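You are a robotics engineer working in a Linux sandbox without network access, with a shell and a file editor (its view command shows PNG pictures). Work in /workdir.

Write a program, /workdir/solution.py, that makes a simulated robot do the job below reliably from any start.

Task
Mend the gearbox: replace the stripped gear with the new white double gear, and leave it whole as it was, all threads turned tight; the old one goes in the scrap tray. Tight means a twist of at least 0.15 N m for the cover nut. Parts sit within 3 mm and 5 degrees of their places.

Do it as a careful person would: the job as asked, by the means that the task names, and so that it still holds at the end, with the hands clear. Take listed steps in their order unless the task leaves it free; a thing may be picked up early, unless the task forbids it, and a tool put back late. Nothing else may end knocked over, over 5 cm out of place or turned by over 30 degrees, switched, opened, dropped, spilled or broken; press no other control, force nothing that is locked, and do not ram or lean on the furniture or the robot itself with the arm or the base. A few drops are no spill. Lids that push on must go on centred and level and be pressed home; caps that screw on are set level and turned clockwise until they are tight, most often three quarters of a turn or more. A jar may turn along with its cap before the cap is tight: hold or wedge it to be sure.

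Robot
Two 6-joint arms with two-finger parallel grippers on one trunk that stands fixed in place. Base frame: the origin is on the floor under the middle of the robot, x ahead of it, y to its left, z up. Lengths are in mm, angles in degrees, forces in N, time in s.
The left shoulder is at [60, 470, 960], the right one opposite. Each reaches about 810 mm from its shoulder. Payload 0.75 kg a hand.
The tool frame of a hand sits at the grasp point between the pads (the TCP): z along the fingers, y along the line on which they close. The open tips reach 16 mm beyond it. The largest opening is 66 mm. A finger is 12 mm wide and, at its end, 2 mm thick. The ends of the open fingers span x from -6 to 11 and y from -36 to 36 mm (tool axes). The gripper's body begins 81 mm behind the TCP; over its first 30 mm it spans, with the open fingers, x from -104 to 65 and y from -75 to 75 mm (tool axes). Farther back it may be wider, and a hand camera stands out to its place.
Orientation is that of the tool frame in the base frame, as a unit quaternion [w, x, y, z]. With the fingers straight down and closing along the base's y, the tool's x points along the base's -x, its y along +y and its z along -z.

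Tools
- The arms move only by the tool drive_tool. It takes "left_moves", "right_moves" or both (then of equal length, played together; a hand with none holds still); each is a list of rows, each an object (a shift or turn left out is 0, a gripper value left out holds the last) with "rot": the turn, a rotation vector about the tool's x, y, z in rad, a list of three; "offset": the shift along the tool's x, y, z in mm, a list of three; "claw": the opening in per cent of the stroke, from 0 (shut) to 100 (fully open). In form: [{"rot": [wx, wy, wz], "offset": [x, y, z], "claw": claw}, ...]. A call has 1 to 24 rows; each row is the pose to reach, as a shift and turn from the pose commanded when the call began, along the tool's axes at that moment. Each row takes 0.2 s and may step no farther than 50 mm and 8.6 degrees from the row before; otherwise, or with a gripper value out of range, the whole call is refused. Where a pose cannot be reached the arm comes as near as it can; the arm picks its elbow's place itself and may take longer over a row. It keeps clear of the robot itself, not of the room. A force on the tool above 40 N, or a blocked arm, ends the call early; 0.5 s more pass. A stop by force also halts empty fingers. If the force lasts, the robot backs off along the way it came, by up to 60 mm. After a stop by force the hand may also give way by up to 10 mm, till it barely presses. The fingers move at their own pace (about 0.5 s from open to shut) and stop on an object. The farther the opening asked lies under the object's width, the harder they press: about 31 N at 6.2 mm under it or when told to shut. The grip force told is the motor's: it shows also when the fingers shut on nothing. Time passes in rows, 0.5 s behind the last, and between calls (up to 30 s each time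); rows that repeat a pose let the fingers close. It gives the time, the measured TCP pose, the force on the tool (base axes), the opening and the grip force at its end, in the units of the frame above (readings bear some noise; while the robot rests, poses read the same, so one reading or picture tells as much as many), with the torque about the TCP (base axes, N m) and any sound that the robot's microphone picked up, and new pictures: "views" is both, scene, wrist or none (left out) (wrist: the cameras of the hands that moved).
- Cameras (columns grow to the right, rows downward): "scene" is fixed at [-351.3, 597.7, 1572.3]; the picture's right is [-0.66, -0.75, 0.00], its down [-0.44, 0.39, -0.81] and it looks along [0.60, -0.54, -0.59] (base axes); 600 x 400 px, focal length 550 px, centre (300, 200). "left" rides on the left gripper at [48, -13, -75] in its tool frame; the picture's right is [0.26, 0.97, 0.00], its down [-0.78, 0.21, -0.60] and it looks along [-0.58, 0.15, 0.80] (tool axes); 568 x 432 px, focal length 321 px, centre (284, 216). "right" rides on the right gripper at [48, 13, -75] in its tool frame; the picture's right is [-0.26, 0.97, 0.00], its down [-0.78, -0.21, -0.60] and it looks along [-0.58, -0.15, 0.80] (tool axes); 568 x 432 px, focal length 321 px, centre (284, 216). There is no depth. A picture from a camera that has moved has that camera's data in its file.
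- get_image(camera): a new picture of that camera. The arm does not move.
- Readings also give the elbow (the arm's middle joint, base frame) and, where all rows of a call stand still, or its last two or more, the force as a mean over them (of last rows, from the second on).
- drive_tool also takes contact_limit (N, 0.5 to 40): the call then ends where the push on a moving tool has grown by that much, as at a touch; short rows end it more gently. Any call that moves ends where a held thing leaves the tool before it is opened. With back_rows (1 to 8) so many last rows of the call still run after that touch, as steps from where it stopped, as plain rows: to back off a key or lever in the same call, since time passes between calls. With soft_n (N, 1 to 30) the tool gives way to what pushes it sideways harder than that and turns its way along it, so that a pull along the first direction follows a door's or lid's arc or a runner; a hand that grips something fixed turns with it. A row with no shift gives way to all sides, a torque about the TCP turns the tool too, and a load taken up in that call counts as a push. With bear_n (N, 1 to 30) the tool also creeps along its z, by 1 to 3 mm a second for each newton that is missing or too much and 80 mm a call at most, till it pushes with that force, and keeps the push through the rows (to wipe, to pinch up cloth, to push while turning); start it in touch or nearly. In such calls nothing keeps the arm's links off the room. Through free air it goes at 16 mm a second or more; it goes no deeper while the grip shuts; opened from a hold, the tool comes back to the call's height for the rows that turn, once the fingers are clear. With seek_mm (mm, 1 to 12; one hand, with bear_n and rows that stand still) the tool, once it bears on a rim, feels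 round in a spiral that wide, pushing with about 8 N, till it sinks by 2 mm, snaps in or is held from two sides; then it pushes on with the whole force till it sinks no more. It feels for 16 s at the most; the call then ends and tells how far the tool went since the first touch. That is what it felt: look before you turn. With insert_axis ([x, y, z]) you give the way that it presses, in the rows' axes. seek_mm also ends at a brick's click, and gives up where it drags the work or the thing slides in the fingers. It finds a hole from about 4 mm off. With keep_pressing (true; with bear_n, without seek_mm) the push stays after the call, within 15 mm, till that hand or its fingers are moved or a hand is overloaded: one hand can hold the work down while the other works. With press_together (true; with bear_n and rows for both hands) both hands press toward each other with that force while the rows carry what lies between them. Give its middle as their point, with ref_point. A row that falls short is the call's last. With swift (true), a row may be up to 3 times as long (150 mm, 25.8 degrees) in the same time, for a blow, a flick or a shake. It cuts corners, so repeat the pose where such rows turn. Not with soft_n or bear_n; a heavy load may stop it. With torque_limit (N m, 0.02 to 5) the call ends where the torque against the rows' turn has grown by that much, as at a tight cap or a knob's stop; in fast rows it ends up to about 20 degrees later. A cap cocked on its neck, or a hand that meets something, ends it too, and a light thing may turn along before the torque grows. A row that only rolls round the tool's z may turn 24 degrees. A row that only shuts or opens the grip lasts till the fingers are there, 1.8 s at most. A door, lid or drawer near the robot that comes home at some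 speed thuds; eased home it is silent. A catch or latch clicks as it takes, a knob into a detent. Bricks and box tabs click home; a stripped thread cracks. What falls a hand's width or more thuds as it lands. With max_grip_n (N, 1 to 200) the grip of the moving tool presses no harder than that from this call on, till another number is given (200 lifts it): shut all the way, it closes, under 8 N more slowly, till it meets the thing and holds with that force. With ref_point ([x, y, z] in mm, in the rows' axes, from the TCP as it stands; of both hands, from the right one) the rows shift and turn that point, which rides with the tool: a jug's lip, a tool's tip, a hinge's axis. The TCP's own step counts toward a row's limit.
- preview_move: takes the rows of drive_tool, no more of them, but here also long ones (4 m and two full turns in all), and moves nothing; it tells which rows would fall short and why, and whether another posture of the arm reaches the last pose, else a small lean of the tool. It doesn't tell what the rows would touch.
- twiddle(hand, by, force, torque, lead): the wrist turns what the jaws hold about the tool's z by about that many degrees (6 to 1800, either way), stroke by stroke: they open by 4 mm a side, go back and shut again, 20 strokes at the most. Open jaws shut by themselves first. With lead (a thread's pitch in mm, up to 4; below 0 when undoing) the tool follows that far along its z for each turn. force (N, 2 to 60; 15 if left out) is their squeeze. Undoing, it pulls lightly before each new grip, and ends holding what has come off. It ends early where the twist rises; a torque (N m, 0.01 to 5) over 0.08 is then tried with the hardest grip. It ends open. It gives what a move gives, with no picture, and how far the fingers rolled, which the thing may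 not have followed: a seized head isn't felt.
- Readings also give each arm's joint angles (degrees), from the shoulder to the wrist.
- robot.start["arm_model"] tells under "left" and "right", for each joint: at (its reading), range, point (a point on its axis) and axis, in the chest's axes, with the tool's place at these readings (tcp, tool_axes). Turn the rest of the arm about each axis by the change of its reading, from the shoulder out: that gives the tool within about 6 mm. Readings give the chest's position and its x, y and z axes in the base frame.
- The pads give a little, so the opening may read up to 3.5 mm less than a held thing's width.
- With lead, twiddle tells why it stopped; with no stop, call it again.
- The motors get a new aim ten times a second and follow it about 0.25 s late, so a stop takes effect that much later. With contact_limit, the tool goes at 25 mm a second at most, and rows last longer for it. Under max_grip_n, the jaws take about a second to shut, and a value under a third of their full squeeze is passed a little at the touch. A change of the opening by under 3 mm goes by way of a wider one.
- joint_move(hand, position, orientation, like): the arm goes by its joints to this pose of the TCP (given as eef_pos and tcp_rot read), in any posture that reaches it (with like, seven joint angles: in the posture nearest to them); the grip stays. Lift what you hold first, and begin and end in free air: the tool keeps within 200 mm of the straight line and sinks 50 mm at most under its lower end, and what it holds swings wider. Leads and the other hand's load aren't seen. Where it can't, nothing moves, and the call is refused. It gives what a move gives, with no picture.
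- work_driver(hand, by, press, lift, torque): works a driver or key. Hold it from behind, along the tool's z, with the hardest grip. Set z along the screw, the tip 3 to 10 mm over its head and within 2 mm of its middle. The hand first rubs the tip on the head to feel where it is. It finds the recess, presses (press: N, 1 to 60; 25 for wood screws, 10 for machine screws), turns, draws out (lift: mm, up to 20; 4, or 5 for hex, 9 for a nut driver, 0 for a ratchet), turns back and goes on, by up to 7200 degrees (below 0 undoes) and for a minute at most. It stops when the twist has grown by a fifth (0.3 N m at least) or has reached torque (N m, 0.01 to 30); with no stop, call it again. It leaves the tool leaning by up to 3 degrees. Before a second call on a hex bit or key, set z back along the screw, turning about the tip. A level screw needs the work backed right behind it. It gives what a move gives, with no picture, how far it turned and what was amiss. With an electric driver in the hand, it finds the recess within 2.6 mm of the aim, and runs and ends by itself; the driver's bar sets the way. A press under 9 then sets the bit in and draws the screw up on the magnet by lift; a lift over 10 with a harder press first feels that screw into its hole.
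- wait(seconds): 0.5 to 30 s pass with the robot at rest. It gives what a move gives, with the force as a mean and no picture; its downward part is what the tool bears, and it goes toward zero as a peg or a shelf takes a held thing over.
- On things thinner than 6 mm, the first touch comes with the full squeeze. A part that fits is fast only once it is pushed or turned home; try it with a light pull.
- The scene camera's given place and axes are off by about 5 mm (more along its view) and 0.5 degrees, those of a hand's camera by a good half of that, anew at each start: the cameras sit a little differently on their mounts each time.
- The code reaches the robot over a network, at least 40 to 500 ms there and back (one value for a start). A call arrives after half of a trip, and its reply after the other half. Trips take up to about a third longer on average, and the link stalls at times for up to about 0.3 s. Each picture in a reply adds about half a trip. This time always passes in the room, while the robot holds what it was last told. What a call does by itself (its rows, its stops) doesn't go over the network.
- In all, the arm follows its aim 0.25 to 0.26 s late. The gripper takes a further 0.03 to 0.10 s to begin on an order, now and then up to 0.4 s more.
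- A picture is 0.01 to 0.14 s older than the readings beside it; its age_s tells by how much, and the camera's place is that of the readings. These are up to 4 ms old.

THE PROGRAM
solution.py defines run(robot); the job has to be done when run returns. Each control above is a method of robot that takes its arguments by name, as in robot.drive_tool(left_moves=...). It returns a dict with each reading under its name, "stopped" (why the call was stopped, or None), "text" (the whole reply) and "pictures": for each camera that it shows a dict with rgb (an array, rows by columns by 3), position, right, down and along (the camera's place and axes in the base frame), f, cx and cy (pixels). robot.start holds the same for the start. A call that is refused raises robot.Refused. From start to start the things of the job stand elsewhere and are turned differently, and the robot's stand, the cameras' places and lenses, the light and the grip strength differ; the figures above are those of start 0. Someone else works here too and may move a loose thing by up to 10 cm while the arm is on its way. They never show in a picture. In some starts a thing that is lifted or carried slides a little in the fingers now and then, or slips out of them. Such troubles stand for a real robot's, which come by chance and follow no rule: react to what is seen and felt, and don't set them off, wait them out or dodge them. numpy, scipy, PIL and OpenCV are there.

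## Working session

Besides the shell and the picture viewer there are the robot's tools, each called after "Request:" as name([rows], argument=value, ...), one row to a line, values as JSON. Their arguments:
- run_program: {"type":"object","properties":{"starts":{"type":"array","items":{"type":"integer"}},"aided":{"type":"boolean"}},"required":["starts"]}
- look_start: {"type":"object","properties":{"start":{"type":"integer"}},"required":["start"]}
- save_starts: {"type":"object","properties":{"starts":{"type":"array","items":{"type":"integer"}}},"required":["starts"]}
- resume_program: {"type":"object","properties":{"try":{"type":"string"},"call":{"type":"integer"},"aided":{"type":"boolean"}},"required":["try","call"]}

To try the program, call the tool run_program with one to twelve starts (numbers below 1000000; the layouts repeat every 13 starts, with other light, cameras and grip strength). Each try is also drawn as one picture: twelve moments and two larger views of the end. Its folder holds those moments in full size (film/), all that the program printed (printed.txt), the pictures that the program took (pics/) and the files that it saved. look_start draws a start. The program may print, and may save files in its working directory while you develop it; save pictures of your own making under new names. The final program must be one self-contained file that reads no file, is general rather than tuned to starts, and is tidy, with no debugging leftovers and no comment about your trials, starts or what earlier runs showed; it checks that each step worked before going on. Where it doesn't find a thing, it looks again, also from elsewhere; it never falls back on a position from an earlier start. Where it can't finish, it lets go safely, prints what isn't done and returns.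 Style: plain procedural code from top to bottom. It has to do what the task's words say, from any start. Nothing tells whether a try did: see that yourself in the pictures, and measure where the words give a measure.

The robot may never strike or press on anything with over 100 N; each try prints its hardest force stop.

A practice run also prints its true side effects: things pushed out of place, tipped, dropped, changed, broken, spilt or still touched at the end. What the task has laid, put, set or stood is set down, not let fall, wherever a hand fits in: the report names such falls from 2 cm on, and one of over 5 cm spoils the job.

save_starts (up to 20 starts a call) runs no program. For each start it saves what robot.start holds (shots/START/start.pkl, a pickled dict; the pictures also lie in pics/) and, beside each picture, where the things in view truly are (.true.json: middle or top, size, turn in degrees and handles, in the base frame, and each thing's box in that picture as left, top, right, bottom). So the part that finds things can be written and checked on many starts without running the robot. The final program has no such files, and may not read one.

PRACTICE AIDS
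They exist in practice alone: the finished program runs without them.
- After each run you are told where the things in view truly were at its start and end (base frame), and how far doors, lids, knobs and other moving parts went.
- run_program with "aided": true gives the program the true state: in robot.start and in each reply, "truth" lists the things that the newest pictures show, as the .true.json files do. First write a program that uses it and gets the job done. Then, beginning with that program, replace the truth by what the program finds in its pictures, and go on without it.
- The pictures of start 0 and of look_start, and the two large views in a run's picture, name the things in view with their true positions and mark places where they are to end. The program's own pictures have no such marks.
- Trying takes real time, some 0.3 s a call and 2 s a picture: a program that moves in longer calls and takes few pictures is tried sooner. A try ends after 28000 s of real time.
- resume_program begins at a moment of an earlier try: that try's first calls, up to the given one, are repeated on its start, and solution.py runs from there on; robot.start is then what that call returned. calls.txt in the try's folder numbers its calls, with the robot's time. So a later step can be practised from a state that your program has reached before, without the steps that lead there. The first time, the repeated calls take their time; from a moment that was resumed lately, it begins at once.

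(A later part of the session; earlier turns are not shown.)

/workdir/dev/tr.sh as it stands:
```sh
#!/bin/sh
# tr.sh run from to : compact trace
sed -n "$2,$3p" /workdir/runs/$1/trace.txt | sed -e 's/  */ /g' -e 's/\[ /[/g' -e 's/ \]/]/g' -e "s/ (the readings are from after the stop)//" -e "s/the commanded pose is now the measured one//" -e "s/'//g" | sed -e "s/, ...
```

```bash
cd /workdir; cat dev/see.py dev/find.py dev/models.py
```

```text
# ---------------------------------------------------------------- keeping track of things
# A spread is the doubt about a pose: sideways and in height (mm), in tilt and in turn (degrees).

NEAR, FAR, LOOSE = (2.0, 1.2, 0.15, 1.2), (5, 2.5, 0.15, 3), (3, 5, 2.5, 2)


def place_view(hand, view):
    if hand:
        view["tool"] = corrected(hand, view["read"])
        view["pose"] = view["tool"] @ STATE[hand]["mount"]
    return view


def look(hand):
    """A picture from a hand with the fingers and what they hold masked. It also shows how that sits in the hand."""
    arm = STATE[hand]
    view = make_view(STATE["robot"].get_image(camera=hand)["pictures"][hand])
    view["read"] = view["pose"] @ inv(arm["told mount"])
    place_view(hand, view)
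    for finger in (1, -1):
        hide(view, apply(view["tool"], finger_points(width(hand), finger)))
    name = arm["holds"]
    if name:
        for spread in ((1.5, 0.7, 0.4 if kind(name) == "nut" else 1.0, 0.7), (3, 3, 4, 2)):
            T, share = fit_thing(view, name, view["tool"] @ arm["grip"], spread)
            if share > 0.6:
                arm["grip"] = inv(view["tool"]) @ T
                break
        hide_part(view, name, view["tool"] @ arm["grip"])
    return view


def look_at_scene():
    return make_view(STATE["robot"].get_image(camera="scene")["pictures"]["scene"])


def record(name, T, view):
    """Notes where a thing is. Unless it perches on the gearbox, it stands upright at a known height,
    and a gross error in depth is taken out along the view."""
    level = PLATE if name == "gearbox" else TABLE
    z = np.clip(T[2, 3], level - 6, level + 6)
    ray = T[:3, 3] - view["pose"][:3, 3]
    STATE["where"][name] = T if T[2, 3] > level + 60 else upright(frame(ray * (z - T[2, 3]) / ray[2]) @ T, z)


def sight(hand, name, spread=NEAR, view=None):
    """Looks at a thing that should be in view and tells whether it was."""
    view, known = view or look(hand), STATE["where"][name]
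    T, share = fit_thing(view, name, known, spread)
    if share < 0.6 and spread == NEAR:
        T, share = best([(T, share), fit_thing(view, name, known, FAR)])
    if name.endswith("gear") and not has_its_colour(view, name, T):
        share = 0.0
    if share < 0.65 and name != "gearbox":
        found = locate(view, name, known[:3, 3], 120, 0.65)
        T, share = (found[1], 1.0) if found else (T, share)
    if share > 0.5:
        record(name, T, view)
    return share > 0.5


def viewpoint(hand, P, far):
    """A pose that has the place in view from that far, to one side of whatever the hand holds."""
    pad = (48 - 0.3 * far, -0.42 * far * side(hand) * bool(STATE[hand]["holds"]), 0.95 * far - 75)
    for tilt in range(0, 41, 5):
        T = tool_pose(np.maximum(P[:3, 3], [270, -999, 0]), bearing(hand, P), tilt, pad)
        if stretch(hand, T) < REACH - 10:
            break
    return T


def view_from_above(hand, P, far):
    make_room_for(hand)
    travel(hand, viewpoint(hand, P, far), None if STATE[hand]["holds"] else 100)
    return look(hand)


def search(hand, name):
    """Looks for a thing that is not where it was, from above that place and from around it."""
    last = STATE["where"][name]
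    for x, y, within in ((0, 0, 190), (-70, 0, 190), (90, 0, 190), (0, 140, 190), (0, -140, 190), (-70, 0, 500)):
        view = view_from_above(hand, shift(x, y) @ last, 300)
        found = locate(view, name, last[:3, 3], within)
        hint = not found and kind(name) != "nut" and locate(look_at_scene(), name, last[:3, 3], within)
        if hint:
            view = view_from_above(hand, hint[1], 300)
            found = locate(view, name, hint[1][:3, 3], 120)
        if found:
            return record(name, found[1], view)
    raise Failed(f"the {name} is nowhere to be seen")


def check(hand, name, view=None):
    """Looks at a thing that the hand has just left."""
    if not sight(hand, name, FAR, view):
        search(hand, name)


def visit(hand, name):
    """Takes a good look at a thing from above, following it if it has gone elsewhere."""
    for _ in range(3):
        known = STATE["where"][name]
        if not sight(hand, name, FAR, view_from_above(hand, known, 270)):
            search(hand, name)
        elif apart(known, STATE["where"][name]) < 35:
            return
    raise Failed(f"there is no good view of the {name}")


def expect(hand, name, spread=NEAR):
    """Like sight, but if someone has moved the thing, it is searched for and the step has to begin anew."""
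    known = STATE["where"][name]
    in_view = sight(hand, name, spread)
    if not in_view:
        lift(hand, 30)
        search(hand, name)
    moved = apart(known, STATE["where"][name])
    if name == "gearbox" and moved > 20:
        STATE["home"] = upright(STATE["where"][name] @ inv(known) @ STATE["home"], PLATE)
    if not in_view or moved > (45 if spread == FAR else 8):
        raise Failed(f"the {name} is not where it was")


def calibrate(hand):
    """The gearbox stands level at a known height, so close views of it tell how the arm's readings are off."""
    arm, leans = STATE[hand], []
    for far in (200, 165, 190, 230, 175, 210, 160, 180):
        box = STATE["where"]["gearbox"]
        view = view_from_above(hand, shift(z=35) @ box, far)
        found = locate(view, "gearbox", box[:3, 3], 120, 0.55, 2.5)
        if not found:
            search(hand, "gearbox")
            continue
        guesses = [found[1] @ frame(R=turn([tilt, 0, 0])) for tilt in np.radians([-3.5, 0, 3.5])]
        T = best(fit_thing(view, "gearbox", guess, LOOSE) for guess in guesses)[0]
        lean = np.cross(T[:3, 2], [0, 0, 1])
        leans.append(arm["lean"] + apply(spin(-bearing(hand, view["tool"])), lean))
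        agreeing = [other for other in leans if np.degrees(np.linalg.norm(other - leans[-1])) < 0.5 + 0.2 * len(leans)]
        arm["lean"] = np.mean(agreeing, 0)
        if len(agreeing) > 0.5 * max(2, len(leans)):
            T = about(view["tool"][:3, 3], turn(lean)) @ T
            place = box if apart(box, T) < 25 else T
            arm["offset"] = np.r_[place[:2, 3], PLATE] - T[:3, 3]
            STATE["where"]["gearbox"] = upright(frame(arm["offset"]) @ T, PLATE)
            return
    raise Failed(f"the {hand} hand's pictures of the gearbox do not agree")


def find_on_table(name, tilt=0.5):
    """Searches the survey's pictures. The scene camera's place for a thing sets the frame for the arms."""
    found = [(locate(place_view(hand, view), name, (450, 0), 420, tilt=tilt if hand else 0.5), hand, view)
             for hand, view in STATE["views"]]
    found = sorted(((*item, hand, view) for item, hand, view in found if item), key=lambda item: -item[0])
    for _, T, _, view in sorted(found, key=lambda item: name == "gearbox" and item[2] is not None):
        if apart(T, found[0][1]) < 60:
            record(name, T, view)
            return True
    return False


def survey():
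    """Finds the gearbox, the new gear and the tray, and keeps the pictures as a map of the table."""
    for x, y in ((280, 200), (380, 120), (300, 330)):
        for hand in sorted(HANDS, key=lambda h: tool(h)[1, 3] * side(h)):
            for tilt in (20, 0):
                follow(hand, [aim_for(hand, tool_pose([x, side(hand) * y, 1040], 0, tilt))], claw=100)
                STATE["views"].append((hand, look(hand)))
            retire(hand)
        STATE["views"].append((None, look_at_scene()))
        if "gearbox" not in STATE["where"]:
            if not find_on_table("gearbox", 2.0):
                continue
            for hand in HANDS[::-1]:
                calibrate(hand)
            STATE["home"] = STATE["where"]["gearbox"]
        if all([name in STATE["where"] or find_on_table(name) for name in ("white gear", "tray")]):
            return
        for hand in HANDS:
            retire(hand)
    raise Failed("could not find the gearbox, the white gear and the tray")


# ---------------------------------------------------------------- room on the table

MAP_X, MAP_Y, CELL = np.arange(120.0, 700, 4), np.arange(-640.0, 640, 4), 4.0


def footprint(name):
    half = {"gearbox": (88, 36), "tray": (50, 60), "cover": (88, 22)}.get(name)
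    if half:
        return grid(np.linspace(-half[0], half[0], 9), np.linspace(-half[1], half[1], 3))
    return ring(0, 11 if kind(name) == "nut" else 28, 12)


def cells(P, points):
    return np.rint((points @ P[:2, :2].T + P[:2, 3] - [MAP_X[0], MAP_Y[0]]) / CELL).astype(np.int32)


def leads(view):
    """Marks the thin dark or red lines that run over the wood."""
    patch = np.ones((7, 7), np.uint8)
    darker = cv2.morphologyEx(np.log(view["rgb"][..., 1] + 12), cv2.MORPH_BLACKHAT, patch)
    on_wood = cv2.morphologyEx(colour_map(view, "wood"), cv2.MORPH_CLOSE, patch)
    lines = (darker > 0.2) & (cv2.erode(on_wood, patch) > 0.4)
    return cv2.dilate(lines.astype(np.uint8), patch[:3, :3])


def bare_wood():
    bare, crossed = np.zeros((2, len(MAP_X), len(MAP_Y)), np.uint8)
    for hand, view in STATE["views"]:
        wood, seen = from_above(place_view(hand, view), colour_map(view, "wood"), MAP_X, MAP_Y, TABLE)
        bare |= cv2.erode(((wood > 0.4) & seen).astype(np.uint8), np.ones((3, 3), np.uint8))
        if hand:
            crossed |= (from_above(view, leads(view), MAP_X, MAP_Y, TABLE)[0] > 0.3) & seen
    return cv2.morphologyEx(bare, cv2.MORPH_CLOSE, np.ones((2, 2), np.uint8)) & (1 - crossed)


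def table_top():
    """The hull of what is clearly wood in all the hands' pictures of it, less a border that may be the table's side."""
    top, shown, doubtful = np.zeros((3, len(MAP_X), len(MAP_Y)), np.uint8)
    for hand, view in STATE["views"]:
        if hand:
            wood, seen = from_above(place_view(hand, view), colour_map(view, "deep wood"), MAP_X, MAP_Y, TABLE)
            shown |= seen
            doubtful |= seen & (wood < 0.5)
    wide = cv2.morphologyEx(shown - doubtful, cv2.MORPH_OPEN, np.ones((5, 5), np.uint8))
    cv2.fillConvexPoly(top, cv2.convexHull(cv2.findNonZero(wide)), 1)
    return cv2.erode(top, cv2.getStructuringElement(cv2.MORPH_ELLIPSE, (11, 11)))


def inside(area):
    """For each cell, the distance to the nearest one outside the area."""
    return CELL * cv2.distanceTransform(np.pad(area, 1), cv2.DIST_L2, 5)[1:-1, 1:-1]


def clearance(free, ignored):
    """For each cell, the distance to the nearest one that is not free or lies under a known thing."""
    free = free.copy()
    for name, P in [item for item in STATE["where"].items() if item[0] != ignored] + STATE["blocked"]:
        cv2.fillConvexPoly(free, cv2.convexHull(cells(P, footprint(name))[:, ::-1].copy()), 0)
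    return inside(free)


def room_at(room, P, points=((0.0, 0.0),)):
    i, j = np.clip(cells(P, np.array(points)), 0, np.array(room.shape) - 1).T
    return room[i, j].min()


# ---------------------------------------------------------------- finding things in a picture

def ramp(value, low, high):
    return np.clip((value - low) / (high - low), 0, 1)


def colour_map(view, colour):
    """How much each pixel has that colour, from 0 to 1."""
    logs = np.log(view["rgb"] + 12)
    warm, yellow, light = logs[..., 0] - logs[..., 1], logs[..., 1] - logs[..., 2], logs.mean(2)
    wood = ramp(warm, 0.16, 0.24) * ramp(warm, 0.68, 0.58) * ramp(warm - yellow, -0.02, 0.05)
    light = light - np.average(light, weights=wood + 1e-6)
    return {"wood": wood, "deep wood": wood * (warm > 0.75 * np.average(warm, weights=wood + 1e-6)),
            "grey": ramp(warm, 0.22, 0.08), "pale": ramp(warm, 0.4, 0.1),
            "white": ramp(warm, 0.22, 0.08) * ramp(light, -0.1, 0.3) * ramp(warm + yellow, -0.45, -0.25),
            "dark": ramp(warm, 0.45, 0.25) * ramp(light, -0.15, -0.6),
            "red": ramp(warm, 0.45, 0.7) * ramp(yellow, 0.45, 0.3), "blue": ramp(warm + yellow, 0.0, -0.3),
            "brass": ramp(yellow - warm, 0.0, 0.15)}[colour]


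def from_above(view, image, xs, ys, z):
    """The image as it falls on the level z, and where that is in view."""
    pixels = project(view, np.dstack([*np.meshgrid(xs, ys, indexing="ij"), np.full((len(xs), len(ys)), z)]))
    return sample(image, pixels), sample(view["free"], pixels) > 0.9


def ring(x, radius, count):
    return circle(x, 0, 0, radius, ANY, count)[:, :2]


def grid(us, vs):
    return np.array([(u, v) for u in us for v in vs], float)


def template(name):
    """The colours of a thing as (colour, height, weight, points), and the turns at which to try them."""
    if name == "gearbox":
        us = np.linspace(-80, 80, 9)
        around = np.vstack([grid(us, (-46, 46)), grid((-98, 98), (-24, 0, 24))])
        patches = [("grey", PLATE, 1.0, grid(us, (-29, 29))), ("grey", PLATE, -0.7, around)]
        for part in STATE["fitted"] & {"left nut", "right nut"}:
            patches.append(("dark", PLATE + 56, 0.3, ring(SEATS[part][0], 6, 4)))
        if "blue gear" in STATE["fitted"]:
            patches.append(("blue", PLATE + 22, 0.5, ring(BLUE_X, 18, 8)))
        if "cover" not in STATE["fitted"]:
            patches.append(("dark", PLATE + 10, 0.15, ring(PINION_X, 8, 4)))
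        return patches, np.arange(-180, 180, 6)
    if name == "tray":
        around = np.vstack([grid((-64, 64), (-40, 0, 40)), grid((-30, 0, 30), (-74, 74))])
        inside = grid((-40, -14, 14, 40), (-50, -17, 17, 50))
        return [("red", TABLE + 20, 1.0, inside), ("red", TABLE + 20, -0.8, around)], np.arange(-90, 90, 10)
    if name == "cover":
        us = np.linspace(-81, 81, 10)
        around = np.vstack([grid(us, (-29, 29)), grid((-95, 95), (-14, -5, 5, 14))])
        inside = np.vstack([grid(us, (-15, 15)), grid((-81, 81), (-12, -4, 4, 12))])
        return [("pale", TABLE + 4, 1.0, inside), ("pale", TABLE + 4, -1.0, around)], np.arange(-90, 90, 5)
    if kind(name) == "nut":
        return [("dark", TABLE + 9, 1.0, ring(0, 6, 8)), ("dark", TABLE + 9, -1.0, ring(0, 21, 12))], [0]
    colour = {"white gear": "white", "blue gear": "blue", "stripped gear": "brass"}[name]
    return [(colour, TABLE + 10, 1.0, ring(0, 20, 16)), (colour, TABLE + 8, -1.0, ring(0, 35, 20))], [0]


def candidates(view, name, centre, within, count):
    """The places near the centre that have the thing's colours, best first, as (score, pose)."""
    cell, border = (3.0, 40) if within > 200 else (2.0, 56)
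    half = int(within / cell)
    xs, ys = (c + cell * np.arange(-half - border, half + border + 1) for c in centre[:2])
    patches, yaws = template(name)
    scores = np.zeros((len(yaws), 2 * half + 1, 2 * half + 1), np.float32)
    for colour, z, weight, points in patches:
        value, seen = from_above(view, colour_map(view, colour), xs, ys, z)
        layer = (gaussian_filter((value - 0.5) * seen, 2.0 / cell) * weight / len(points)).astype(np.float32)
        for score, yaw in zip(scores, yaws):
            for i, j in np.rint(points @ spin(yaw)[:2, :2].T / cell).astype(int) + border:
                score += layer[i:i + 2 * half + 1, j:j + 2 * half + 1]
    peaks, found = scores.max(0), []
    for _ in range(count):
        i, j = np.unravel_index(peaks.argmax(), peaks.shape)
        place = shift(xs[i + border], ys[j + border], PLATE if name == "gearbox" else TABLE)
        found.append((float(peaks[i, j]), place @ spin(yaws[scores[:, i, j].argmax()])))
        cv2.circle(peaks, (int(j), int(i)), int(20 / cell), -9.0, -1)
    return found


def has_its_colour(view, name, T):
    colour, z, _, points = template(name)[0][0]
    pixels = project(view, apply(T, np.insert(points, 2, z - TABLE, axis=1)))
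    return np.average(sample(colour_map(view, colour), pixels), weights=sample(view["free"], pixels) + 1e-6) > 0.4


def hide_part(view, name, T):
    """Masks what a held part hides. The milky cover does so only at its rim and holes, and dims the rest."""
    height = HEIGHTS[kind(name)]
    if name == "cover":
        cv2.fillConvexPoly(view["haze"], hull_of(view, apply(T, rectangle(88, 22, 4, 0, ANY)[:, :3])), 2.5)
        for us, vs in (((-88, 88), (22,)), ((-88, 88), (-22,)), ((88,), (-22, 22)), ((-88,), (-22, 22))):
            hide(view, apply(T, [(u, v, z) for u in us for v in vs for z in (0, height)]), 3)
        solids = [(x, 3.4, height) for x in (-STUD_X, MIDDLE_X, BLUE_X, STUD_X)]
    else:
        solids = [(0, 11, height)] if kind(name) == "nut" else [(0, 28, 10), (0, 10, height)]
    for x, radius, top in solids:
        hide(view, apply(T, np.vstack([circle(x, 0, z, radius, ANY)[:, :3] for z in (0, top)])), 3)


def fit_thing(view, name, T, spread):
    """The pose of a thing near T and how well it shows there, from 0 to 1."""
    turn_doubt = 7 if "gear" in name.split() else 0.1 if kind(name) == "nut" else spread[3]
    T, share, count = fit(view, T, lambda eye: part_edges(name, eye),
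                          (spread[0], spread[0], spread[1], spread[2], spread[2], turn_doubt))
    return T, share * min(1.0, count / (30 if kind(name) == "nut" else 50))


def best(fits):
    return max(fits, key=lambda item: item[1])


def locate(view, name, centre, within, least=0.62, tilt=0.5):
    """Searches a picture for a thing. Returns (merit, pose), or None."""
    found = []
    for score, guess in candidates(view, name, centre, within, 4):
        if score < (0.4 if name == "tray" else 0.15):
            continue
        if name in ("gearbox", "cover") and name in STATE["where"]:
            guess = guess @ spin(180 * (abs(wrap(heading(guess) - heading(STATE["where"][name]))) > 90))
        guesses = [guess, guess @ spin(90)] if name == "tray" else [guess]
        T, share = best(fit_thing(view, name, P, (5 if name == "tray" else 3, 4, tilt, 3)) for P in guesses)
        twins = [P for other, P in STATE["where"].items() if other != name and kind(other) == kind(name)]
        if share > least and all(apart(T, P) > 15 for P in twins):
            found.append((score + share, T))
    return max(found, key=lambda item: item[0], default=None)


# ---------------------------------------------------------------- the parts
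# Gearbox frame: origin in the middle of the plate's top, x toward the blue gear's end, z up.
# Loose parts have their origin in the middle of their underside.

PLATE = TABLE + 45.0
STUD_X, MIDDLE_X, BLUE_X, PINION_X = 76.0, -6.0, 32.0, -44.0
COVER_TOP, HUB_TOP, SHAFT_TOP, STUD_TOP = 44.5, 35.6, 42.0, 53.0
SEATS = {"left nut": (-STUD_X, COVER_TOP), "right nut": (STUD_X, COVER_TOP), "cover": (0.0, COVER_TOP - 8),
         "blue gear": (BLUE_X, 11.6), "stripped gear": (MIDDLE_X, 0.6), "white gear": (MIDDLE_X, 0.6)}
HEIGHTS = {"nut": 14.1, "cover": 8.0, "blue gear": 24.0, "stripped gear": 35.0, "white gear": 35.0, "tray": 28.0}


def kind(name):
    return "nut" if name.endswith("nut") else name


def nut_edges(eye, x=0.0, z=0.0):
    return np.vstack([cylinder(eye, x, 0, 10.45, z + 3.9, z + 14.1, DARK, BRIGHT, 16),
                      circle(x, 0, z + 14.1, 3.1, DARK, 10)])


def gear_edges(eye, height):
    tooth = np.array([[25.2, -1.55, 10], [27.0, -0.95, 10], [27.9, 0, 10], [27.0, 0.95, 10], [25.2, 1.55, 10]])
    ways = np.array([[0.98, 0.2, 0], [0.9, 0.43, 0], [0, 1, 0], [-0.9, 0.43, 0], [-0.98, 0.2, 0]])
    wheel = np.vstack([edges(apply(spin(a), tooth), apply(spin(a), ways), ANY) for a in np.arange(26) * 360 / 26])
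    solids = [(0, 0, 9.5, 10, height)] + [(0, 0, 13.5, 10, 22)] * (height > 30)
    return np.vstack([unhidden(wheel, eye, solids), circle(0, 0, height, 8.9, ANY, 36),
                      circle(0, 0, height, 3.3, DARK, 20)])


def outline(eye, top, bottom):
    """The outline of a flat body, given its upper and lower rim: the lower one where that faces the eye."""
    near = [((eye - rim[:, :3]) * np.cross(rim[:, 3:6], [0, 0, 1])).sum(1) > 0 for rim in (top, bottom)]
    return np.vstack([top[~near[0]], bottom[near[1]]])


def cover_outline(eye, z):
    return outline(eye, rectangle(88, 22, z + 8, 8, ANY), rectangle(88, 22, z, 8, ANY))


def cover_edges(eye):
    holes = [circle(x, 0, 8, 3.4, ANY, 12) for x in (-STUD_X, MIDDLE_X, BLUE_X, STUD_X)]
    return np.vstack([cover_outline(eye, 0)] + holes)


def box_edges(eye):
    fitted = STATE["fitted"]
    model = [rectangle(88.2, 36.1, 0, 4, GREY)]
    solids = [(PINION_X, 0, 14, 1, 13)]
    for name in ("left nut", "right nut"):
        x = SEATS[name][0]
        solids.append((x, 0, 5.5, 0, 36))
        if name in fitted:
            z = COVER_TOP + STATE["slack"][name]
            model.append(nut_edges(eye, x, z))
            solids.append((x, 0, 9.9, z + 4.5, z + 13.5))
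        else:
            model.append(pin_edges(eye, x, COVER_TOP if "cover" in fitted else 38, STUD_TOP - 1.5))
    if "cover" in fitted:
        model.append(cover_outline(eye, COVER_TOP - 8))
    for x, names in ((MIDDLE_X, {"stripped gear", "white gear"}), (BLUE_X, {"blue gear"})):
        if names & fitted:
            z = SEATS[min(names)][1]
            solids.append((x, 0, 28, z, z + 10))
        if "cover" not in fitted:
            model.append(pin_edges(eye, x, HUB_TOP if names & fitted else 14, SHAFT_TOP - 1.2))
            model += [circle(x, 0, HUB_TOP, 8.9, ANY)] * len(names & fitted)
    return unhidden(np.vstack(model), eye, solids)


def pin_edges(eye, x, bottom, top):
    return cylinder(eye, x, 0, 3.0, bottom, top, ANY, ANY, 6)


def part_edges(name, eye):
    if name == "gearbox":
        return box_edges(eye)
    if name == "tray":
        return outline(eye, rectangle(47.6, 57.6, 28, 8, RED), rectangle(47, 57, 0, 8, RED))
    if name == "cover":
        return cover_edges(eye)
    return nut_edges(eye) if kind(name) == "nut" else gear_edges(eye, HEIGHTS[name])


def finger_edges(width):
    corners = np.array([[11.66, 8.75, 0], [8.31, 2.23, 16], [9, 0, 16], [-1.4, 0, 16], [-6, 0, 0]]) + [0, width / 2, 0]
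    return np.vstack([line(*(corners * [1, side, 1])[[a, b][::side]], DARK, 1.0)
                      for side in (1, -1) for a, b in ((0, 1), (2, 3), (3, 4))])
```

```bash
cd /workdir; dev/tr.sh 028_start98 20 50 210; echo ....; dev/tr.sh 028_start98 258 282 210
```

```text
 #20 gearbox [465.2 -121.5 759.] -126.6 [ge 0.23, ge 0.22] T(465 -133 769 y-129 t0) 
 21 t=30 l travel<view_from_above [437.5 -83.5 874.2] off [2. -1.4 8.2] F [1.6, -0.6, 3.2] 0.0 w 66.0 0.1 roll -0.0 
 #22 <genexpr> gearbox d [-0. 0.1 -0.] tilt [0.9 2.4] in tool [27.3 -4.8 124.2] slack 0.0 [ge 0.23, ge 0.80] T(465 -133 769 y-129 t0) 
 #22 <genexpr> gearbox d [-0. 0.1 -0.] tilt [0.9 2.4] in tool [27.3 -4.8 124.2] slack 0.0 [ge 0.80] T(465 -133 769 y-129 t0) 
 #22 <genexpr> gearbox d [-0. 0.1 -0.] tilt [0.9 2.4] in tool [27.3 -4.8 124.2] slack 0.0 [ge 0.80] T(465 -133 769 y-129 t0) 
 23 t=32 l travel<view_from_above [428.8 -70.3 883.7] off [-0.2 -0.1 11.1] F [0.4, -1.1, 2.0] -0.01 w 66.0 0.1 roll 0.9 
 #24 <genexpr> gearbox d [-0. 0. -0.] tilt [0.6 -0.5] in tool [0.6 0.9 141.5] slack 0.0 [ge 0.21, ge 0.85] T(465 -133 769 y-129 t0) 
 #24 <genexpr> gearbox d [-0. 0. -0.] tilt [0.6 -0.5] in tool [0.6 0.9 141.5] slack 0.0 [ge 0.85] T(465 -133 769 y-129 t0) 
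 #24 <genexpr> gearbox d [-0. 0. -0.] tilt [0.6 -0.5] in tool [0.6 0.9 141.5] slack 0.0 [ge 0.85] T(465 -133 769 y-129 t0) 
 calibrated left [1.1 -2.2 0.] [-3.2 8.4 3.7]
 #24 white gear [326. -226.8 725.2] -3.7 [wh 0.35, wh 0.28] T(325 -222 737 y-180 t0) 
 #24 tray [579.1 47.4 714.] 22.5 [tr 0.21, tr 0.23] T(583 59 734 y-158 t0) 
===== remove left nut
 25 t=40 l travel<retire [269.1 398.6 992.8] off [-1. -1. 3.9] F [-0.3, -0.7, 3.0] 0.0 w 66.0 0.0 roll -19.0 
 26 t=43 r travel<come_down [468. -118. 879.1] off [2.4 2.7 8.8] F [1.4, 2.3, 3.5] -0.01 w 66.0 0.1 roll -11.0 
 28 t=45 r lift<expect [465.5 -120.2 906.6] off [-2.9 -2. -20.8] F [-1.5, -1.2, -4.1] 0.03 w 66.0 0.1 roll -11.1 
 29 t=47 r travel<view_from_above [431.7 -153.5 955.8] off [0.8 -1.9 -10.5] F [7.1, 6.6, 1.5] 0.01 w 66.0 0.0 roll 0.9 
 #30 gearbox [463.2 -139.7 765.4] -126.5 [ge 0.32, ge 0.19] T(465 -133 769 y-129 t0) 
!!!!! Once more: the gearbox is not where it was []
 31 t=50 r travel<come_down [466.2 -134.8 891.5] off [2.1 0.7 5.6] F [1.9, 1.9, 2.4] -0.01 w 66.0 0.1 roll -12.6 
 #32 gearbox [464.5 -140.7 763.9] -126.3 [ge 0.85] T(465 -133 769 y-129 t0) 
 33 t=51 r lower<come_down [466.1 -135.8 840.2] off [1.9 3.2 4.9] F [2.2, 1.2, 2.5] -0.03 w 66.0 0.0 roll -13.1 
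 #34 gearbox [463.9 -141.1 764.3] -126.3 [ge 0.78] T(465 -133 769 y-129 t0) 
 35 t=52 r lower<come_down [466.5 -138.6 820.1] off [2.8 3.3 5.7] F [2.0, 1.9, 2.9] -0.01 w 66.0 0.1 roll -13.2 
 36 t=53 r relax<come_down [466.6 -140.6 818.3] off [0.5 -0.7 -8.] F [5.0, 3.7, -0.8] 0.0 w 66.0 0.1 roll -13.2 
 #37 gearbox [464. -140.1 763.6] -126.1 [ge 0.77] T(465 -133 769 y-129 t0) 
 38 t=55 r set_claw<shut_on [463.9 -140. 815.7] off [-2.2 -0.1 -10.6] F [0.7, 2.5, -0.3] -0.01 w 42.8 32.8 roll -13.3 
 39 t=58 r slide_gearbox<bring_within_reach [426.7 -145.1 816.3] off [9.3 -8.8 -10.] F [14.9, 6.5, -1.3] -0.05 w 42.8 33.0 roll -8.5 
 40 t=59 r slide_gearbox<bring_within_reach [422. -142.5 817.] off [13. -12.2 -9.3] F [12.5, 0.9, 0.0] -0.08 w 42.8 33.3 roll -7.3 
 41 t=60 r slide_gearbox<bring_within_reach [416.3 -138.3 817.1] off [12.4 -12.1 -9.2] F [14.0, 1.8, 0.0] -0.08 w 42.8 33.4 roll -7.2 
 42 t=61 r slide_gearbox<bring_within_reach [417.3 -139.4 816.] off [3.8 2.2 6.6] F [6.7, 5.5, 7.0] -0.05 w 42.8 33.1 roll -7.4 
....
 #231 white gear [323.8 -228.6 719.7] -2.9 [wh 0.90] T(325 -222 737 y-180 t0) 
232 t=330 r lower<come_down [325.2 -228.2 760.8] off [4.5 0.5 7.6] F [1.7, 1.3, 1.3] -0.03 w 32.8 0.1 roll 2.8 
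233 t=330 r relax<come_down [324.3 -228.4 759.5] off [0.3 -2.8 -1.9] F [1.4, 0.8, -2.0] 0.01 w 32.8 0.1 roll 2.6 
 #234 white gear [323.5 -228. 719.2] -2.9 [wh 0.89] T(325 -222 737 y-180 t0) 
235 t=331 r nudge<settle [323.6 -227. 759.8] off [-1.7 -3.8 -1.6] F [0.4, 0.5, -1.4] 0.02 w 32.8 0.0 roll 2.4 
236 t=332 r nudge<settle [325.3 -224.9 759.9] off [-2. -2.8 -1.6] F [0.0, -0.5, -0.1] -0.02 w 32.8 0.1 roll 2.2 
 settled True [1.3 2.4 0.8] -> [0.3 -1.1 0.4] slant 0.8 swing -0.3
237 t=333 r set_claw<shut_on [326.4 -223.8 760.5] off [-0.9 -1.7 -1.] F [1.9, 1.7, -0.1] -0.01 w 16.5 33.1 roll 2.2 
238 t=335 r lift<pick_up [327.7 -223.2 793.6] off [-3.2 -4.5 -7.5] F [0.4, 0.8, -3.5] 0.02 w 16.5 32.7 roll 2.2 
240 t=338 r travel<come_down [430.4 -121. 891.9] off [0.5 0.6 9.3] F [1.9, 1.6, 2.8] -0.02 w 16.5 33.3 roll 61.4 
242 t=340 r lift<expect [429.7 -122. 919.1] off [-2.5 -2.6 -19.] F [-0.4, -0.1, -4.3] -0.01 w 16.5 32.6 roll 61.4 
243 t=343 r travel<view_from_above [480.3 -246.2 957.4] off [-1.9 -0.1 -4.1] F [6.8, 3.7, 2.5] -0.03 w 16.5 33.0 roll -13.7 
 #244 gearbox [414.7 -148.6 765.3] -126.0 [ge 0.63, ge 0.53] T(420 -136 769 y-129 t0) grip [4.4 0.4 41.1] rel [51.7 108.9 150.6] tilt [-1.6 -2.6] H(477 -241 934 y-179 t3)
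!!!!! Once more: the gearbox is not where it was []
245 t=347 r travel<come_down [424.3 -145.2 908.4] off [0.7 -0.6 9.3] F [1.6, 1.6, 2.8] 0.02 w 16.5 32.9 roll 61.9 
 #246 gearbox [420.5 -143.6 763.8] -126.1 [wh 0.87, ge 0.83] T(420 -136 769 y-129 t0) grip [4.4 0.3 41.] rel [5.4 1.2 102.8] tilt [0.9 1.3] H(422 -137 885 y120 t1)
247 t=348 r lower<come_down [425.4 -141.4 864.] off [-1.5 -2.3 3.9] F [-4.3, -5.4, 0.0] -0.01 w 16.5 32.9 roll 62.2 
 #248 gearbox [420.1 -143.3 764.3] -125.9 [wh 0.89, ge 0.84] T(420 -136 769 y-129 t0) grip [4.5 0.3 40.9] rel [3.1 -0.3 58.1] tilt [-0.1 -0.7] H(423 -133 841 y120 t1)
249 t=349 r lower<come_down [427.5 -139.4 853.] off [-1.1 -2.3 5.1] F [-4.7, -3.9, 0.2] 0.0 w 16.5 33.3 roll 62.2 
250 t=350 r relax<come_down [427.9 -139. 852.7] off [-2.4 -3.5 -6.3] F [0.8, 0.9, -1.2] 0.01 w 16.5 33.2 roll 62.2 
 #251 gearbox [420.3 -143.2 764.] -125.9 [wh 0.89, ge 0.82] T(420 -136 769 y-129 t0) grip [4.5 0.3 40.8] rel [-0.3 0.3 47.2] tilt [0.1 -0.4] H(425 -131 830 y120 t0)
252 t=351 r poise<work_home [428.7 -137.8 852.5] off [0.1 -0.6 4.9] F [-3.0, -2.5, 0.6] 0.0 w 16.5 33.0 roll 62.2 
253 t=356 r press_on<work_home [431.5 -135.7 847.] off [2.9 1.5 8.2] F [2.5, 1.2, 8.5] 0.01 w 16.5 32.8 roll 62.2 
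 #254 gearbox [420.4 -143.3 763.9] -125.9 [wh 0.90, ge 0.79] T(420 -136 769 y-129 t0) grip [4.9 -0.2 40.6] rel [-5.4 1. 41.7] tilt [-0.2 -0.4] H(429 -127 824 y120 t1)
255 t=357 r centre_again<work_home [431.8 -135.2 849.6] off [-0.8 -1.8 -14.9] F [5.8, 5.3, -2.7] 0.0 w 16.5 33.3 roll 62.2 
```

```bash
cd /workdir; dev/tr.sh 028_start102 208 240 210; echo ....; dev/tr.sh 028_start102 485 520 210
```

```text
185 t=300 r travel<come_down [369.7 -139.5 856.2] off [3.4 -1.1 3.6] F [1.2, 1.3, 1.6] 0.0 w 32.6 0.1 roll -0.2 
 #186 gearbox [378.1 -109.9 764.6] -115.7 [ge 0.81] T(381 -109 769 y-117 t0) 
187 t=302 r lower<come_down [366.6 -136.7 826.8] off [3.8 -1.2 2.2] F [1.1, 1.5, 2.0] -0.01 w 32.6 0.0 roll 0.3 
 #188 gearbox [378. -109.8 764.8] -115.5 [ge 0.75] T(381 -109 769 y-117 t0) 
189 t=303 r lower<come_down [366.6 -135.8 806.7] off [4.1 -0.4 2.4] F [1.0, 0.3, 1.4] 0.01 w 32.6 0.0 roll 0.4 
190 t=304 r relax<come_down [365.8 -135.9 806.5] off [1.1 -3. -8.] F [1.8, 0.9, -0.6] 0.05 w 32.6 0.0 roll 0.7 
 #191 gearbox [377.7 -110.1 764.9] -115.5 [ge 0.75] T(381 -109 769 y-117 t0) 
192 t=306 r set_claw<shut_on [366.2 -136.4 806.5] off [1.5 -3.5 -8.] F [3.0, 2.8, 0.5] 0.02 w 16.6 33.1 roll 0.8 
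193 t=308 r lift<take_off [366.6 -135.2 850.5] off [-0.7 -5.1 -18.7] F [-1.4, -0.7, -3.8] -0.01 w 16.6 33.0 roll 0.7 
 #194 take_off gearbox d [-0.5 -0.3 0.8] tilt [0.9 -0.2] in tool [-25.9 9. 86.] slack 0.0 [bl 0.78, ge 0.80] T(381 -109 769 y-117 t0) 
 #194 gearbox [377.5 -110.1 765.3] -116.2 [ge 0.82] T(381 -109 769 y-117 t0) grip [3.5 -0.4 29.7] rel [-1.4 0.7 43.9] tilt [1. 1.2] H(367 -136 834 y-116 t0)
195 t=311 r travel<park [491.8 -158. 783.9] off [2.6 -0.9 1.7] F [1.4, 2.7, 1.0] 0.01 w 16.6 32.5 roll 0.3 
197 t=313 r touch_down<park [488.4 -160.5 764.2] off [0. 0. 0.] F [-2.4, -1.7, -1.4] -0.02 w 16.6 32.4 roll 0.3 stopped in row 5 (right hand): the force on the tool changed by as much as was asked; the commande
198 t=315 r touch_down<park [495.4 -155.1 749.5] off [4.6 1.6 12.5] F [1.1, 0.5, 0.9] -0.04 w 16.6 32.9 roll 0.1 
199 t=317 r lift<park [499. -152.3 793.6] off [-3.5 -4.1 -11.6] F [2.8, 2.9, -3.5] 0.04 w 16.6 33.3 roll 0.1 
!!!!! Once more: the blue gear does not come to stand on the table [bl 0.75]
200 t=321 r travel<park [385.7 -323.1 793.4] off [4.4 4.4 10.9] F [1.0, 0.0, 1.5] -0.02 w 16.6 32.7 roll 0.2 
202 t=324 r touch_down<park [381.6 -328.9 748.9] off [0. 0. 0.] F [-1.5, -1.7, 0.5] 0.0 w 16.6 33.0 roll -0.3 stopped in row 11 (right hand): the force on the tool changed by as much as was asked; the commanded
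203 t=325 r relax<let_go [381. -329.9 749.] off [1. -0.3 3.] F [-2.8, -1.3, 2.0] 0.02 w 16.6 33.0 roll 0.0 
204 t=327 r set_claw<let_go [381.4 -330.4 749.] off [1.4 -0.8 3.] F [0.5, 0.2, -0.2] 0.0 w 32.6 0.0 roll 0.3 
205 t=329 r lift<let_go [380.7 -329.9 782.] off [-4.6 -2.6 -8.7] F [-0.7, 0.1, -3.1] -0.01 w 32.6 0.1 roll 0.3 
 #206 blue gear [377. -331.2 721.3] 20.1 [bl 0.78, bl 0.74] T(380 -330 732 y-140 t0) 
 truth frame 381 -109 769 y-117 t0; inion 401 -69 772 y-117 t0; gear 574 -123 737 y71 t0; gear 380 -330 732 y-140 t0; cover 308 -330 724 y-112 t0; r nut 459 -221 727 y-166 t0; r nut 408 -280 727 y-154 t0; gear 
===== scrap stripped gear
207 t=332 r travel<retire [265.6 -401.3 992.3] off [0.1 2.7 3.1] F [1.5, 1.5, 2.8] 0.03 w 32.6 0.1 roll 20.1 
208 t=337 l travel<come_down [370.8 -84.3 866.8] off [2.2 -0.3 11.8] F [2.1, -1.6, 2.1] -0.01 w 33.0 0.0 roll 1.3 
 #209 gearbox [378.9 -109.6 764.4] -116.7 [ge 0.82] T(381 -109 769 y-117 t0) 
210 t=338 l lower<come_down [374.8 -91.6 822.6] off [0.5 3.2 6.1] F [-5.3, 10.1, 0.9] 0.0 w 33.0 0.1 roll 1.3 
 #211 gearbox [379.1 -109.8 764.7] -116.7 [ge 0.78] T(381 -109 769 y-117 t0) 
212 t=340 l lower<come_down [380.5 -105.3 808.2] off [-0.1 1. 5.7] F [-6.7, 11.5, 1.0] 0.05 w 33.0 0.1 roll 1.3 
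213 t=341 l relax<come_down [381.3 -106.7 808.3] off [-1. 2.6 -9.1] F [4.3, -8.6, -0.5] 0.0 w 33.0 0.1 roll 1.3 
 #214 gearbox [379.2 -109.7 764.5] -116.7 [ge 0.79] T(381 -109 769 y-117 t0) 
215 t=342 l nudge<settle [381.2 -105.2 807.3] off [-1.2 0.9 -8.8] F [4.6, -9.3, -0.8] 0.02 w 33.0 0.0 roll 1.3 
....
441 t=674 r lift<lower [320.5 -164.6 857.6] off [-2.6 -3.6 -10.8] F [0.2, -0.5, -4.0] 0.0 w 33.6 0.0 roll -108.7 
442 t=675 r lower<settle [321.1 -164.5 840.4] off [3.4 2.8 14.1] F [-3.0, -1.9, 20.1] -0.1 w 34.2 2.1 roll -108.6 
443 t=676 r relax<settle [320.9 -164.5 840.5] off [-0.2 -1.2 -2.6] F [0.6, 0.7, 4.1] 0.0 w 33.9 1.7 roll -108.6 
444 t=677 r lift<lower [320.4 -165.1 857.3] off [-2.7 -4.2 -11.1] F [0.1, -1.0, -3.5] 0.01 w 33.6 0.0 roll -108.5 
445 t=678 r lower<settle [321.1 -164.9 840.3] off [3.4 2.4 14.] F [-0.7, -2.2, 20.6] -0.02 w 34.2 2.2 roll -108.5 
446 t=679 r relax<settle [320.9 -164.9 840.4] off [-0.2 -1.6 -2.5] F [-1.6, -1.8, 4.7] -0.11 w 34.2 1.7 roll -108.6 
447 t=681 r lift<lower [320.2 -164.8 857.4] off [-2.9 -3.8 -11.] F [0.1, 0.1, -3.9] 0.01 w 33.6 0.0 roll -108.6 
448 t=682 r lower<settle [320.4 -165. 840.4] off [2.7 2.3 14.1] F [-2.1, -1.7, 16.8] -0.03 w 34.2 1.9 roll -108.4 
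449 t=683 r relax<settle [320.1 -165. 840.6] off [-1. -1.7 -2.4] F [2.1, 3.1, 4.5] -0.06 w 33.9 1.2 roll -108.7 
450 t=685 r lift<lower [320.1 -165. 858.3] off [-3. -4.1 -10.1] F [-1.4, -0.8, -4.1] -0.02 w 33.6 0.0 roll -108.7 
451 t=686 r lower<settle [320. -165. 840.4] off [2.3 2.3 14.1] F [-0.7, -1.8, 17.3] -0.06 w 33.9 2.5 roll -108.6 
452 t=687 r relax<settle [319.7 -165.1 840.6] off [-1.4 -1.8 -2.4] F [-1.2, -1.9, 1.8] 0.02 w 33.6 1.2 roll -108.6 
453 t=688 r lift<lower [319.9 -164.7 857.6] off [-3.2 -3.8 -10.7] F [-0.3, 0.6, -3.7] 0.0 w 33.6 0.1 roll -108.6 
454 t=690 r lower<settle [319.9 -165.1 840.2] off [2.2 2.2 13.9] F [-2.1, -2.6, 15.3] 0.01 w 33.6 0.3 roll -108.6 
455 t=690 r relax<settle [319.8 -165. 840.4] off [-1.3 -1.7 -2.4] F [0.4, 0.0, 3.9] -0.05 w 33.6 0.9 roll -108.6 
456 t=692 r lift<lower [320.2 -164.6 856.9] off [-2.9 -3.6 -11.5] F [-0.6, -0.1, -4.3] -0.02 w 33.6 0.1 roll -108.6 
457 t=693 r lower<settle [320.5 -164.7 840.4] off [2.8 2.6 14.1] F [-0.5, -2.4, 20.8] -0.02 w 34.2 2.4 roll -108.4 
458 t=694 r relax<settle [320.3 -164.6 840.5] off [-0.8 -1.3 -2.5] F [0.3, 0.3, 4.5] -0.05 w 33.9 1.6 roll -108.4 
 settled False [-3.6 0.7 -0.5] -> [4.6 -15.6 -7.7] slant 1.1 swing -0.7
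459 t=695 r relax<leave_nut [320.2 -164.7 840.6] off [-0.9 -1.4 -2.4] F [1.5, 0.8, 1.9] -0.01 w 33.6 0.7 roll -108.4 
460 t=697 r leave_nut<new_grip [320.3 -163.6 840.5] off [-0.8 -0.3 -2.5] F [1.5, 2.2, -0.8] 0.02 w 33.6 0.0 roll -1.2 
461 t=699 r lift<leave_nut [319.4 -164.3 878.8] off [-3.7 -3.4 -10.3] F [-0.1, 0.6, -3.4] -0.01 w 33.6 0.1 roll -0.6 
 #462 gearbox [366.9 -112.1 765.4] -120.9 [ri 0.80, ge 0.71] T(370 -112 769 y-122 t0) 
!!!!! Once more: the fingers are not round the right nut []
463 t=701 r travel<come_down [319.5 -162.8 888.5] off [-1.2 1.4 7.5] F [1.5, 0.6, 1.7] 0.0 w 33.6 0.1 roll -9.7 
 #464 gearbox [367.2 -112.4 765.2] -121.0 [ge 0.84] T(370 -112 769 y-122 t0) 
465 t=703 r lower<come_down [329. -175.7 852.7] off [-0.4 3.2 5.9] F [0.1, 0.5, 1.5] -0.02 w 33.6 0.1 roll -11.1 
 #466 gearbox [366.8 -112.6 765.5] -120.9 [ge 0.78] T(370 -112 769 y-122 t0) 
467 t=704 r lower<come_down [328.2 -177.8 832.6] off [-0.1 3. 6.] F [0.9, 1.4, 1.3] -0.03 w 33.6 0.0 roll -11.1 
468 t=705 r relax<come_down [328. -178.6 832.] off [-2.2 0.1 -3.6] F [-1.8, -1.2, -1.9] 0.02 w 33.6 0.0 roll -11.1 
 #469 gearbox [367.3 -112.8 765.2] -120.9 [ge 0.80] T(370 -112 769 y-122 t0) 
470 t=708 r new_grip<tighten [328.6 -179.1 832.6] off [-1.6 -0.4 -3.] F [0.9, 1.7, -0.8] -0.03 w 33.6 0.0 roll -165.4 
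 #471 gearbox [365.5 -113.6 765.4] -120.4 [ge 0.75] T(370 -112 769 y-122 t0) 
472 t=709 r nudge<settle [328.2 -179.8 832.6] off [0.3 -0.5 -3.] F [0.5, 0.7, -1.3] 0.01 w 33.6 0.1 roll -165.4 
473 t=710 r nudge<settle [326. -180.4 832.8] off [-0.1 -1.3 -2.8] F [-0.3, -1.0, -1.7] 0.01 w 33.6 0.0 roll -165.5 
 settled True [-2.3 -0.6 -0.1] -> [0.3 0.7 -0.3] slant 1.1 swing 0.1
```

```bash
cd /workdir; dev/tr.sh 028_start102 440 486 230
```

```text
 settled True [-1.9 0.4 -1.5] -> [-0.4 -0. -1.7] slant 1.8 swing -0.2
401 t=607 r set_claw<shut_on [336.8 -179.3 836.] off [4.5 -14.7 15.7] F [-1.9, -1.3, 0.9] 0.01 w 20.5 32.8 roll -164.2 
402 t=611 r tighten<refit [335.4 -180.9 835.8] off [3.1 -16.3 15.5] F [-0.7, -1.0, 3.6] 0.12 w 20.5 33.4 roll 164.7 
403 t=615 r new_grip<tighten [336.5 -179.6 835.9] off [4.2 -15. 15.6] F [-3.9, -2.7, -0.8] 0.02 w 33.3 0.1 roll -163.6 
 #404 gearbox [370.2 -112.4 764.8] -117.4 [ri 0.83, ge 0.69] T(375 -111 769 y-119 t0) 
405 t=617 r lift<lower [336.8 -178.7 857.7] off [2.1 -16.8 6.4] F [-0.1, 0.0, -3.6] -0.03 w 33.3 0.1 roll -164.0 
406 t=618 r lower<settle [334.9 -179. 833.1] off [7.2 -13. 23.9] F [0.8, 0.3, 1.4] -0.01 w 33.3 0.0 roll -162.9 
407 t=619 r relax<settle [334. -178.7 832.5] off [4.1 -15.1 14.3] F [1.6, 1.9, -0.9] 0.0 w 33.3 0.0 roll -162.5 
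408 t=620 r nudge<settle [334.4 -179.1 832.6] off [4. -13.9 14.3] F [1.5, 2.0, -1.1] -0.02 w 33.3 0.1 roll -162.5 
409 t=621 r nudge<settle [335.3 -179.6 832.7] off [4.7 -13.3 14.4] F [2.9, 2.9, -1.6] -0.03 w 33.3 0.1 roll -162.5 
 settled True [-1.9 -0.7 -2.3] -> [-0.7 -0.7 0.9] slant 0.4 swing -0.6
410 t=622 r set_claw<shut_on [335.3 -179.8 832.7] off [4.7 -13.5 14.4] F [2.6, 3.4, -0.5] 0.01 w 20.5 32.9 roll -162.5 
411 t=626 r tighten<refit [333.6 -180.5 832.5] off [3. -14.2 14.2] F [-0.1, 0.5, -0.2] 0.07 w 20.5 32.8 roll 167.0 
412 t=630 r new_grip<tighten [334.3 -181.2 832.7] off [3.7 -14.9 14.4] F [-1.6, -1.5, -0.7] -0.03 w 33.3 0.0 roll -163.5 
 #413 gearbox [369. -113.2 765.1] -117.9 [ri 0.82, ge 0.69] T(374 -112 769 y-120 t0) 
414 t=631 r nudge<settle [333.9 -180.8 832.7] off [4.7 -14.9 14.4] F [0.3, 0.0, -0.4] 0.0 w 33.3 0.1 roll -164.0 
 settled True [-1.4 0.4 0.6] -> [-1. 0. 0.6] slant 0.6 swing -0.6
415 t=632 r set_claw<shut_on [333.4 -180.3 832.7] off [4.2 -14.4 14.4] F [2.1, 2.3, 0.1] 0.04 w 20.5 32.6 roll -164.2 
416 t=636 r tighten<refit [332.8 -180.6 832.6] off [3.6 -14.7 14.3] F [-0.4, 0.5, -0.1] 0.01 w 20.2 33.1 roll 164.3 
417 t=640 r new_grip<tighten [333.3 -180.8 832.9] off [4.1 -14.9 14.6] F [0.9, 1.1, -0.5] -0.01 w 33.3 0.1 roll -162.6 
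 #418 gearbox [368.4 -113.6 765.3] -118.2 [ri 0.83, ge 0.71] T(374 -112 769 y-120 t0) 
419 t=641 r nudge<settle [333.2 -180.9 832.9] off [5.4 -14.8 14.6] F [-0.8, -1.5, 0.1] 0.01 w 33.3 0.0 roll -163.3 
420 t=642 r nudge<settle [331.7 -180.8 833.1] off [5.2 -14.6 14.8] F [0.4, 0.1, -0.7] -0.01 w 33.3 0.0 roll -164.0 
 settled True [-1.4 -0.2 0.1] -> [0.2 -0.2 -0.1] slant 0.8 swing -1.2
421 t=643 r set_claw<shut_on [331.9 -181.1 833.1] off [5.4 -14.9 14.8] F [0.8, 0.4, 0.2] 0.02 w 20.5 33.0 roll -164.0 
422 t=649 r tighten<refit [329. -182.3 832.7] off [2.5 -16.1 14.4] F [-1.0, -3.3, 0.4] 0.05 w 20.5 32.7 roll 165.2 
423 t=652 r new_grip<tighten [330.3 -182. 833.3] off [3.8 -15.8 15.] F [0.0, 0.2, -0.2] -0.01 w 33.3 0.0 roll -163.4 
 #424 gearbox [366. -115.3 765.2] -119.3 [ri 0.84, ge 0.74] T(371 -114 769 y-121 t0) 
425 t=654 r nudge<settle [328.8 -180.6 833.1] off [4.3 -14.4 14.8] F [-0.6, 0.0, -1.6] -0.02 w 33.3 0.0 roll -164.7 
426 t=655 r nudge<settle [328.5 -181. 833.2] off [4.5 -13.3 14.8] F [0.6, 0.6, 0.4] -0.02 w 33.3 0.0 roll -164.7 
 settled True [-2. -0. -0.9] -> [-0.2 -1. -0.8] slant 1.7 swing -0.7
427 t=656 r set_claw<shut_on [328.8 -181.5 833.1] off [4.8 -13.8 14.7] F [-0.2, 0.9, -0.4] 0.0 w 20.5 32.8 roll -164.7 
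428 t=658 r tighten<refit [328.6 -180.8 833.4] off [0. 0. 0.] F [0.1, 0.6, -0.2] -0.21 w 20.5 32.5 roll -109.4 stopped in row 5 (right hand): the torque grew by the amount asked 
429 t=659 r new_grip<pull_tight [328.5 -180.9 833.3] off [-0.1 -0.1 -0.1] F [0.0, 1.5, 0.8] -0.02 w 33.6 0.1 roll -110.6 
 #430 gearbox [366.4 -115.1 765.7] -119.9 [ri 0.84, ge 0.68] T(371 -114 769 y-121 t0) 
431 t=660 r nudge<settle [325.2 -180. 833.4] off [0.2 0.1 -0.1] F [0.4, 0.0, -0.1] 0.0 w 33.6 0.0 roll -111.2 
432 t=662 r lift<lower [320.6 -183.8 839.3] off [-3.4 -2.6 -11.2] F [0.3, 2.2, -5.6] -0.02 w 33.9 1.7 roll -111.3 
433 t=663 r lower<settle [323. -171.4 826.3] off [5.3 -4.1 17.4] F [-7.0, -13.7, 31.1] -0.1 w 33.9 1.4 roll -108.9 
434 t=664 r relax<settle [322.6 -171.4 826.3] off [0.3 -9.5 -2.6] F [-3.8, -10.1, 8.8] -0.03 w 33.9 1.1 roll -108.7 
435 t=666 r lift<lower [322.6 -164.3 856.9] off [-1.9 -4.9 -11.3] F [-1.0, -0.5, -3.5] 0.01 w 33.6 0.1 roll -108.9 
436 t=667 r lower<settle [321.5 -163.9 840.4] off [3.8 3.4 14.1] F [-0.4, -1.8, 19.2] -0.03 w 33.9 2.0 roll -108.6 
437 t=668 r relax<settle [321.2 -163.9 840.6] off [0.1 -0.6 -2.5] F [3.9, 4.1, 1.3] -0.02 w 33.6 0.7 roll -108.9 
438 t=670 r lift<lower [320. -165.2 857.9] off [-3.1 -4.3 -10.5] F [-0.4, 0.3, -4.4] 0.04 w 33.6 0.0 roll -108.7 
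439 t=671 r lower<settle [320.2 -164.7 840.2] off [2.5 2.6 13.9] F [-2.8, -3.0, 20.2] -0.05 w 34.6 3.4 roll -108.7 
440 t=672 r relax<settle [320.1 -164.8 840.3] off [-1. -1.5 -2.5] F [-2.7, -1.4, 4.8] -0.09 w 33.9 1.8 roll -108.7 
441 t=674 r lift<lower [320.5 -164.6 857.6] off [-2.6 -3.6 -10.8] F [0.2, -0.5, -4.0] 0.0 w 33.6 0.0 roll -108.7 
442 t=675 r lower<settle [321.1 -164.5 840.4] off [3.4 2.8 14.1] F [-3.0, -1.9, 20.1] -0.1 w 34.2 2.1 roll -108.6 
```

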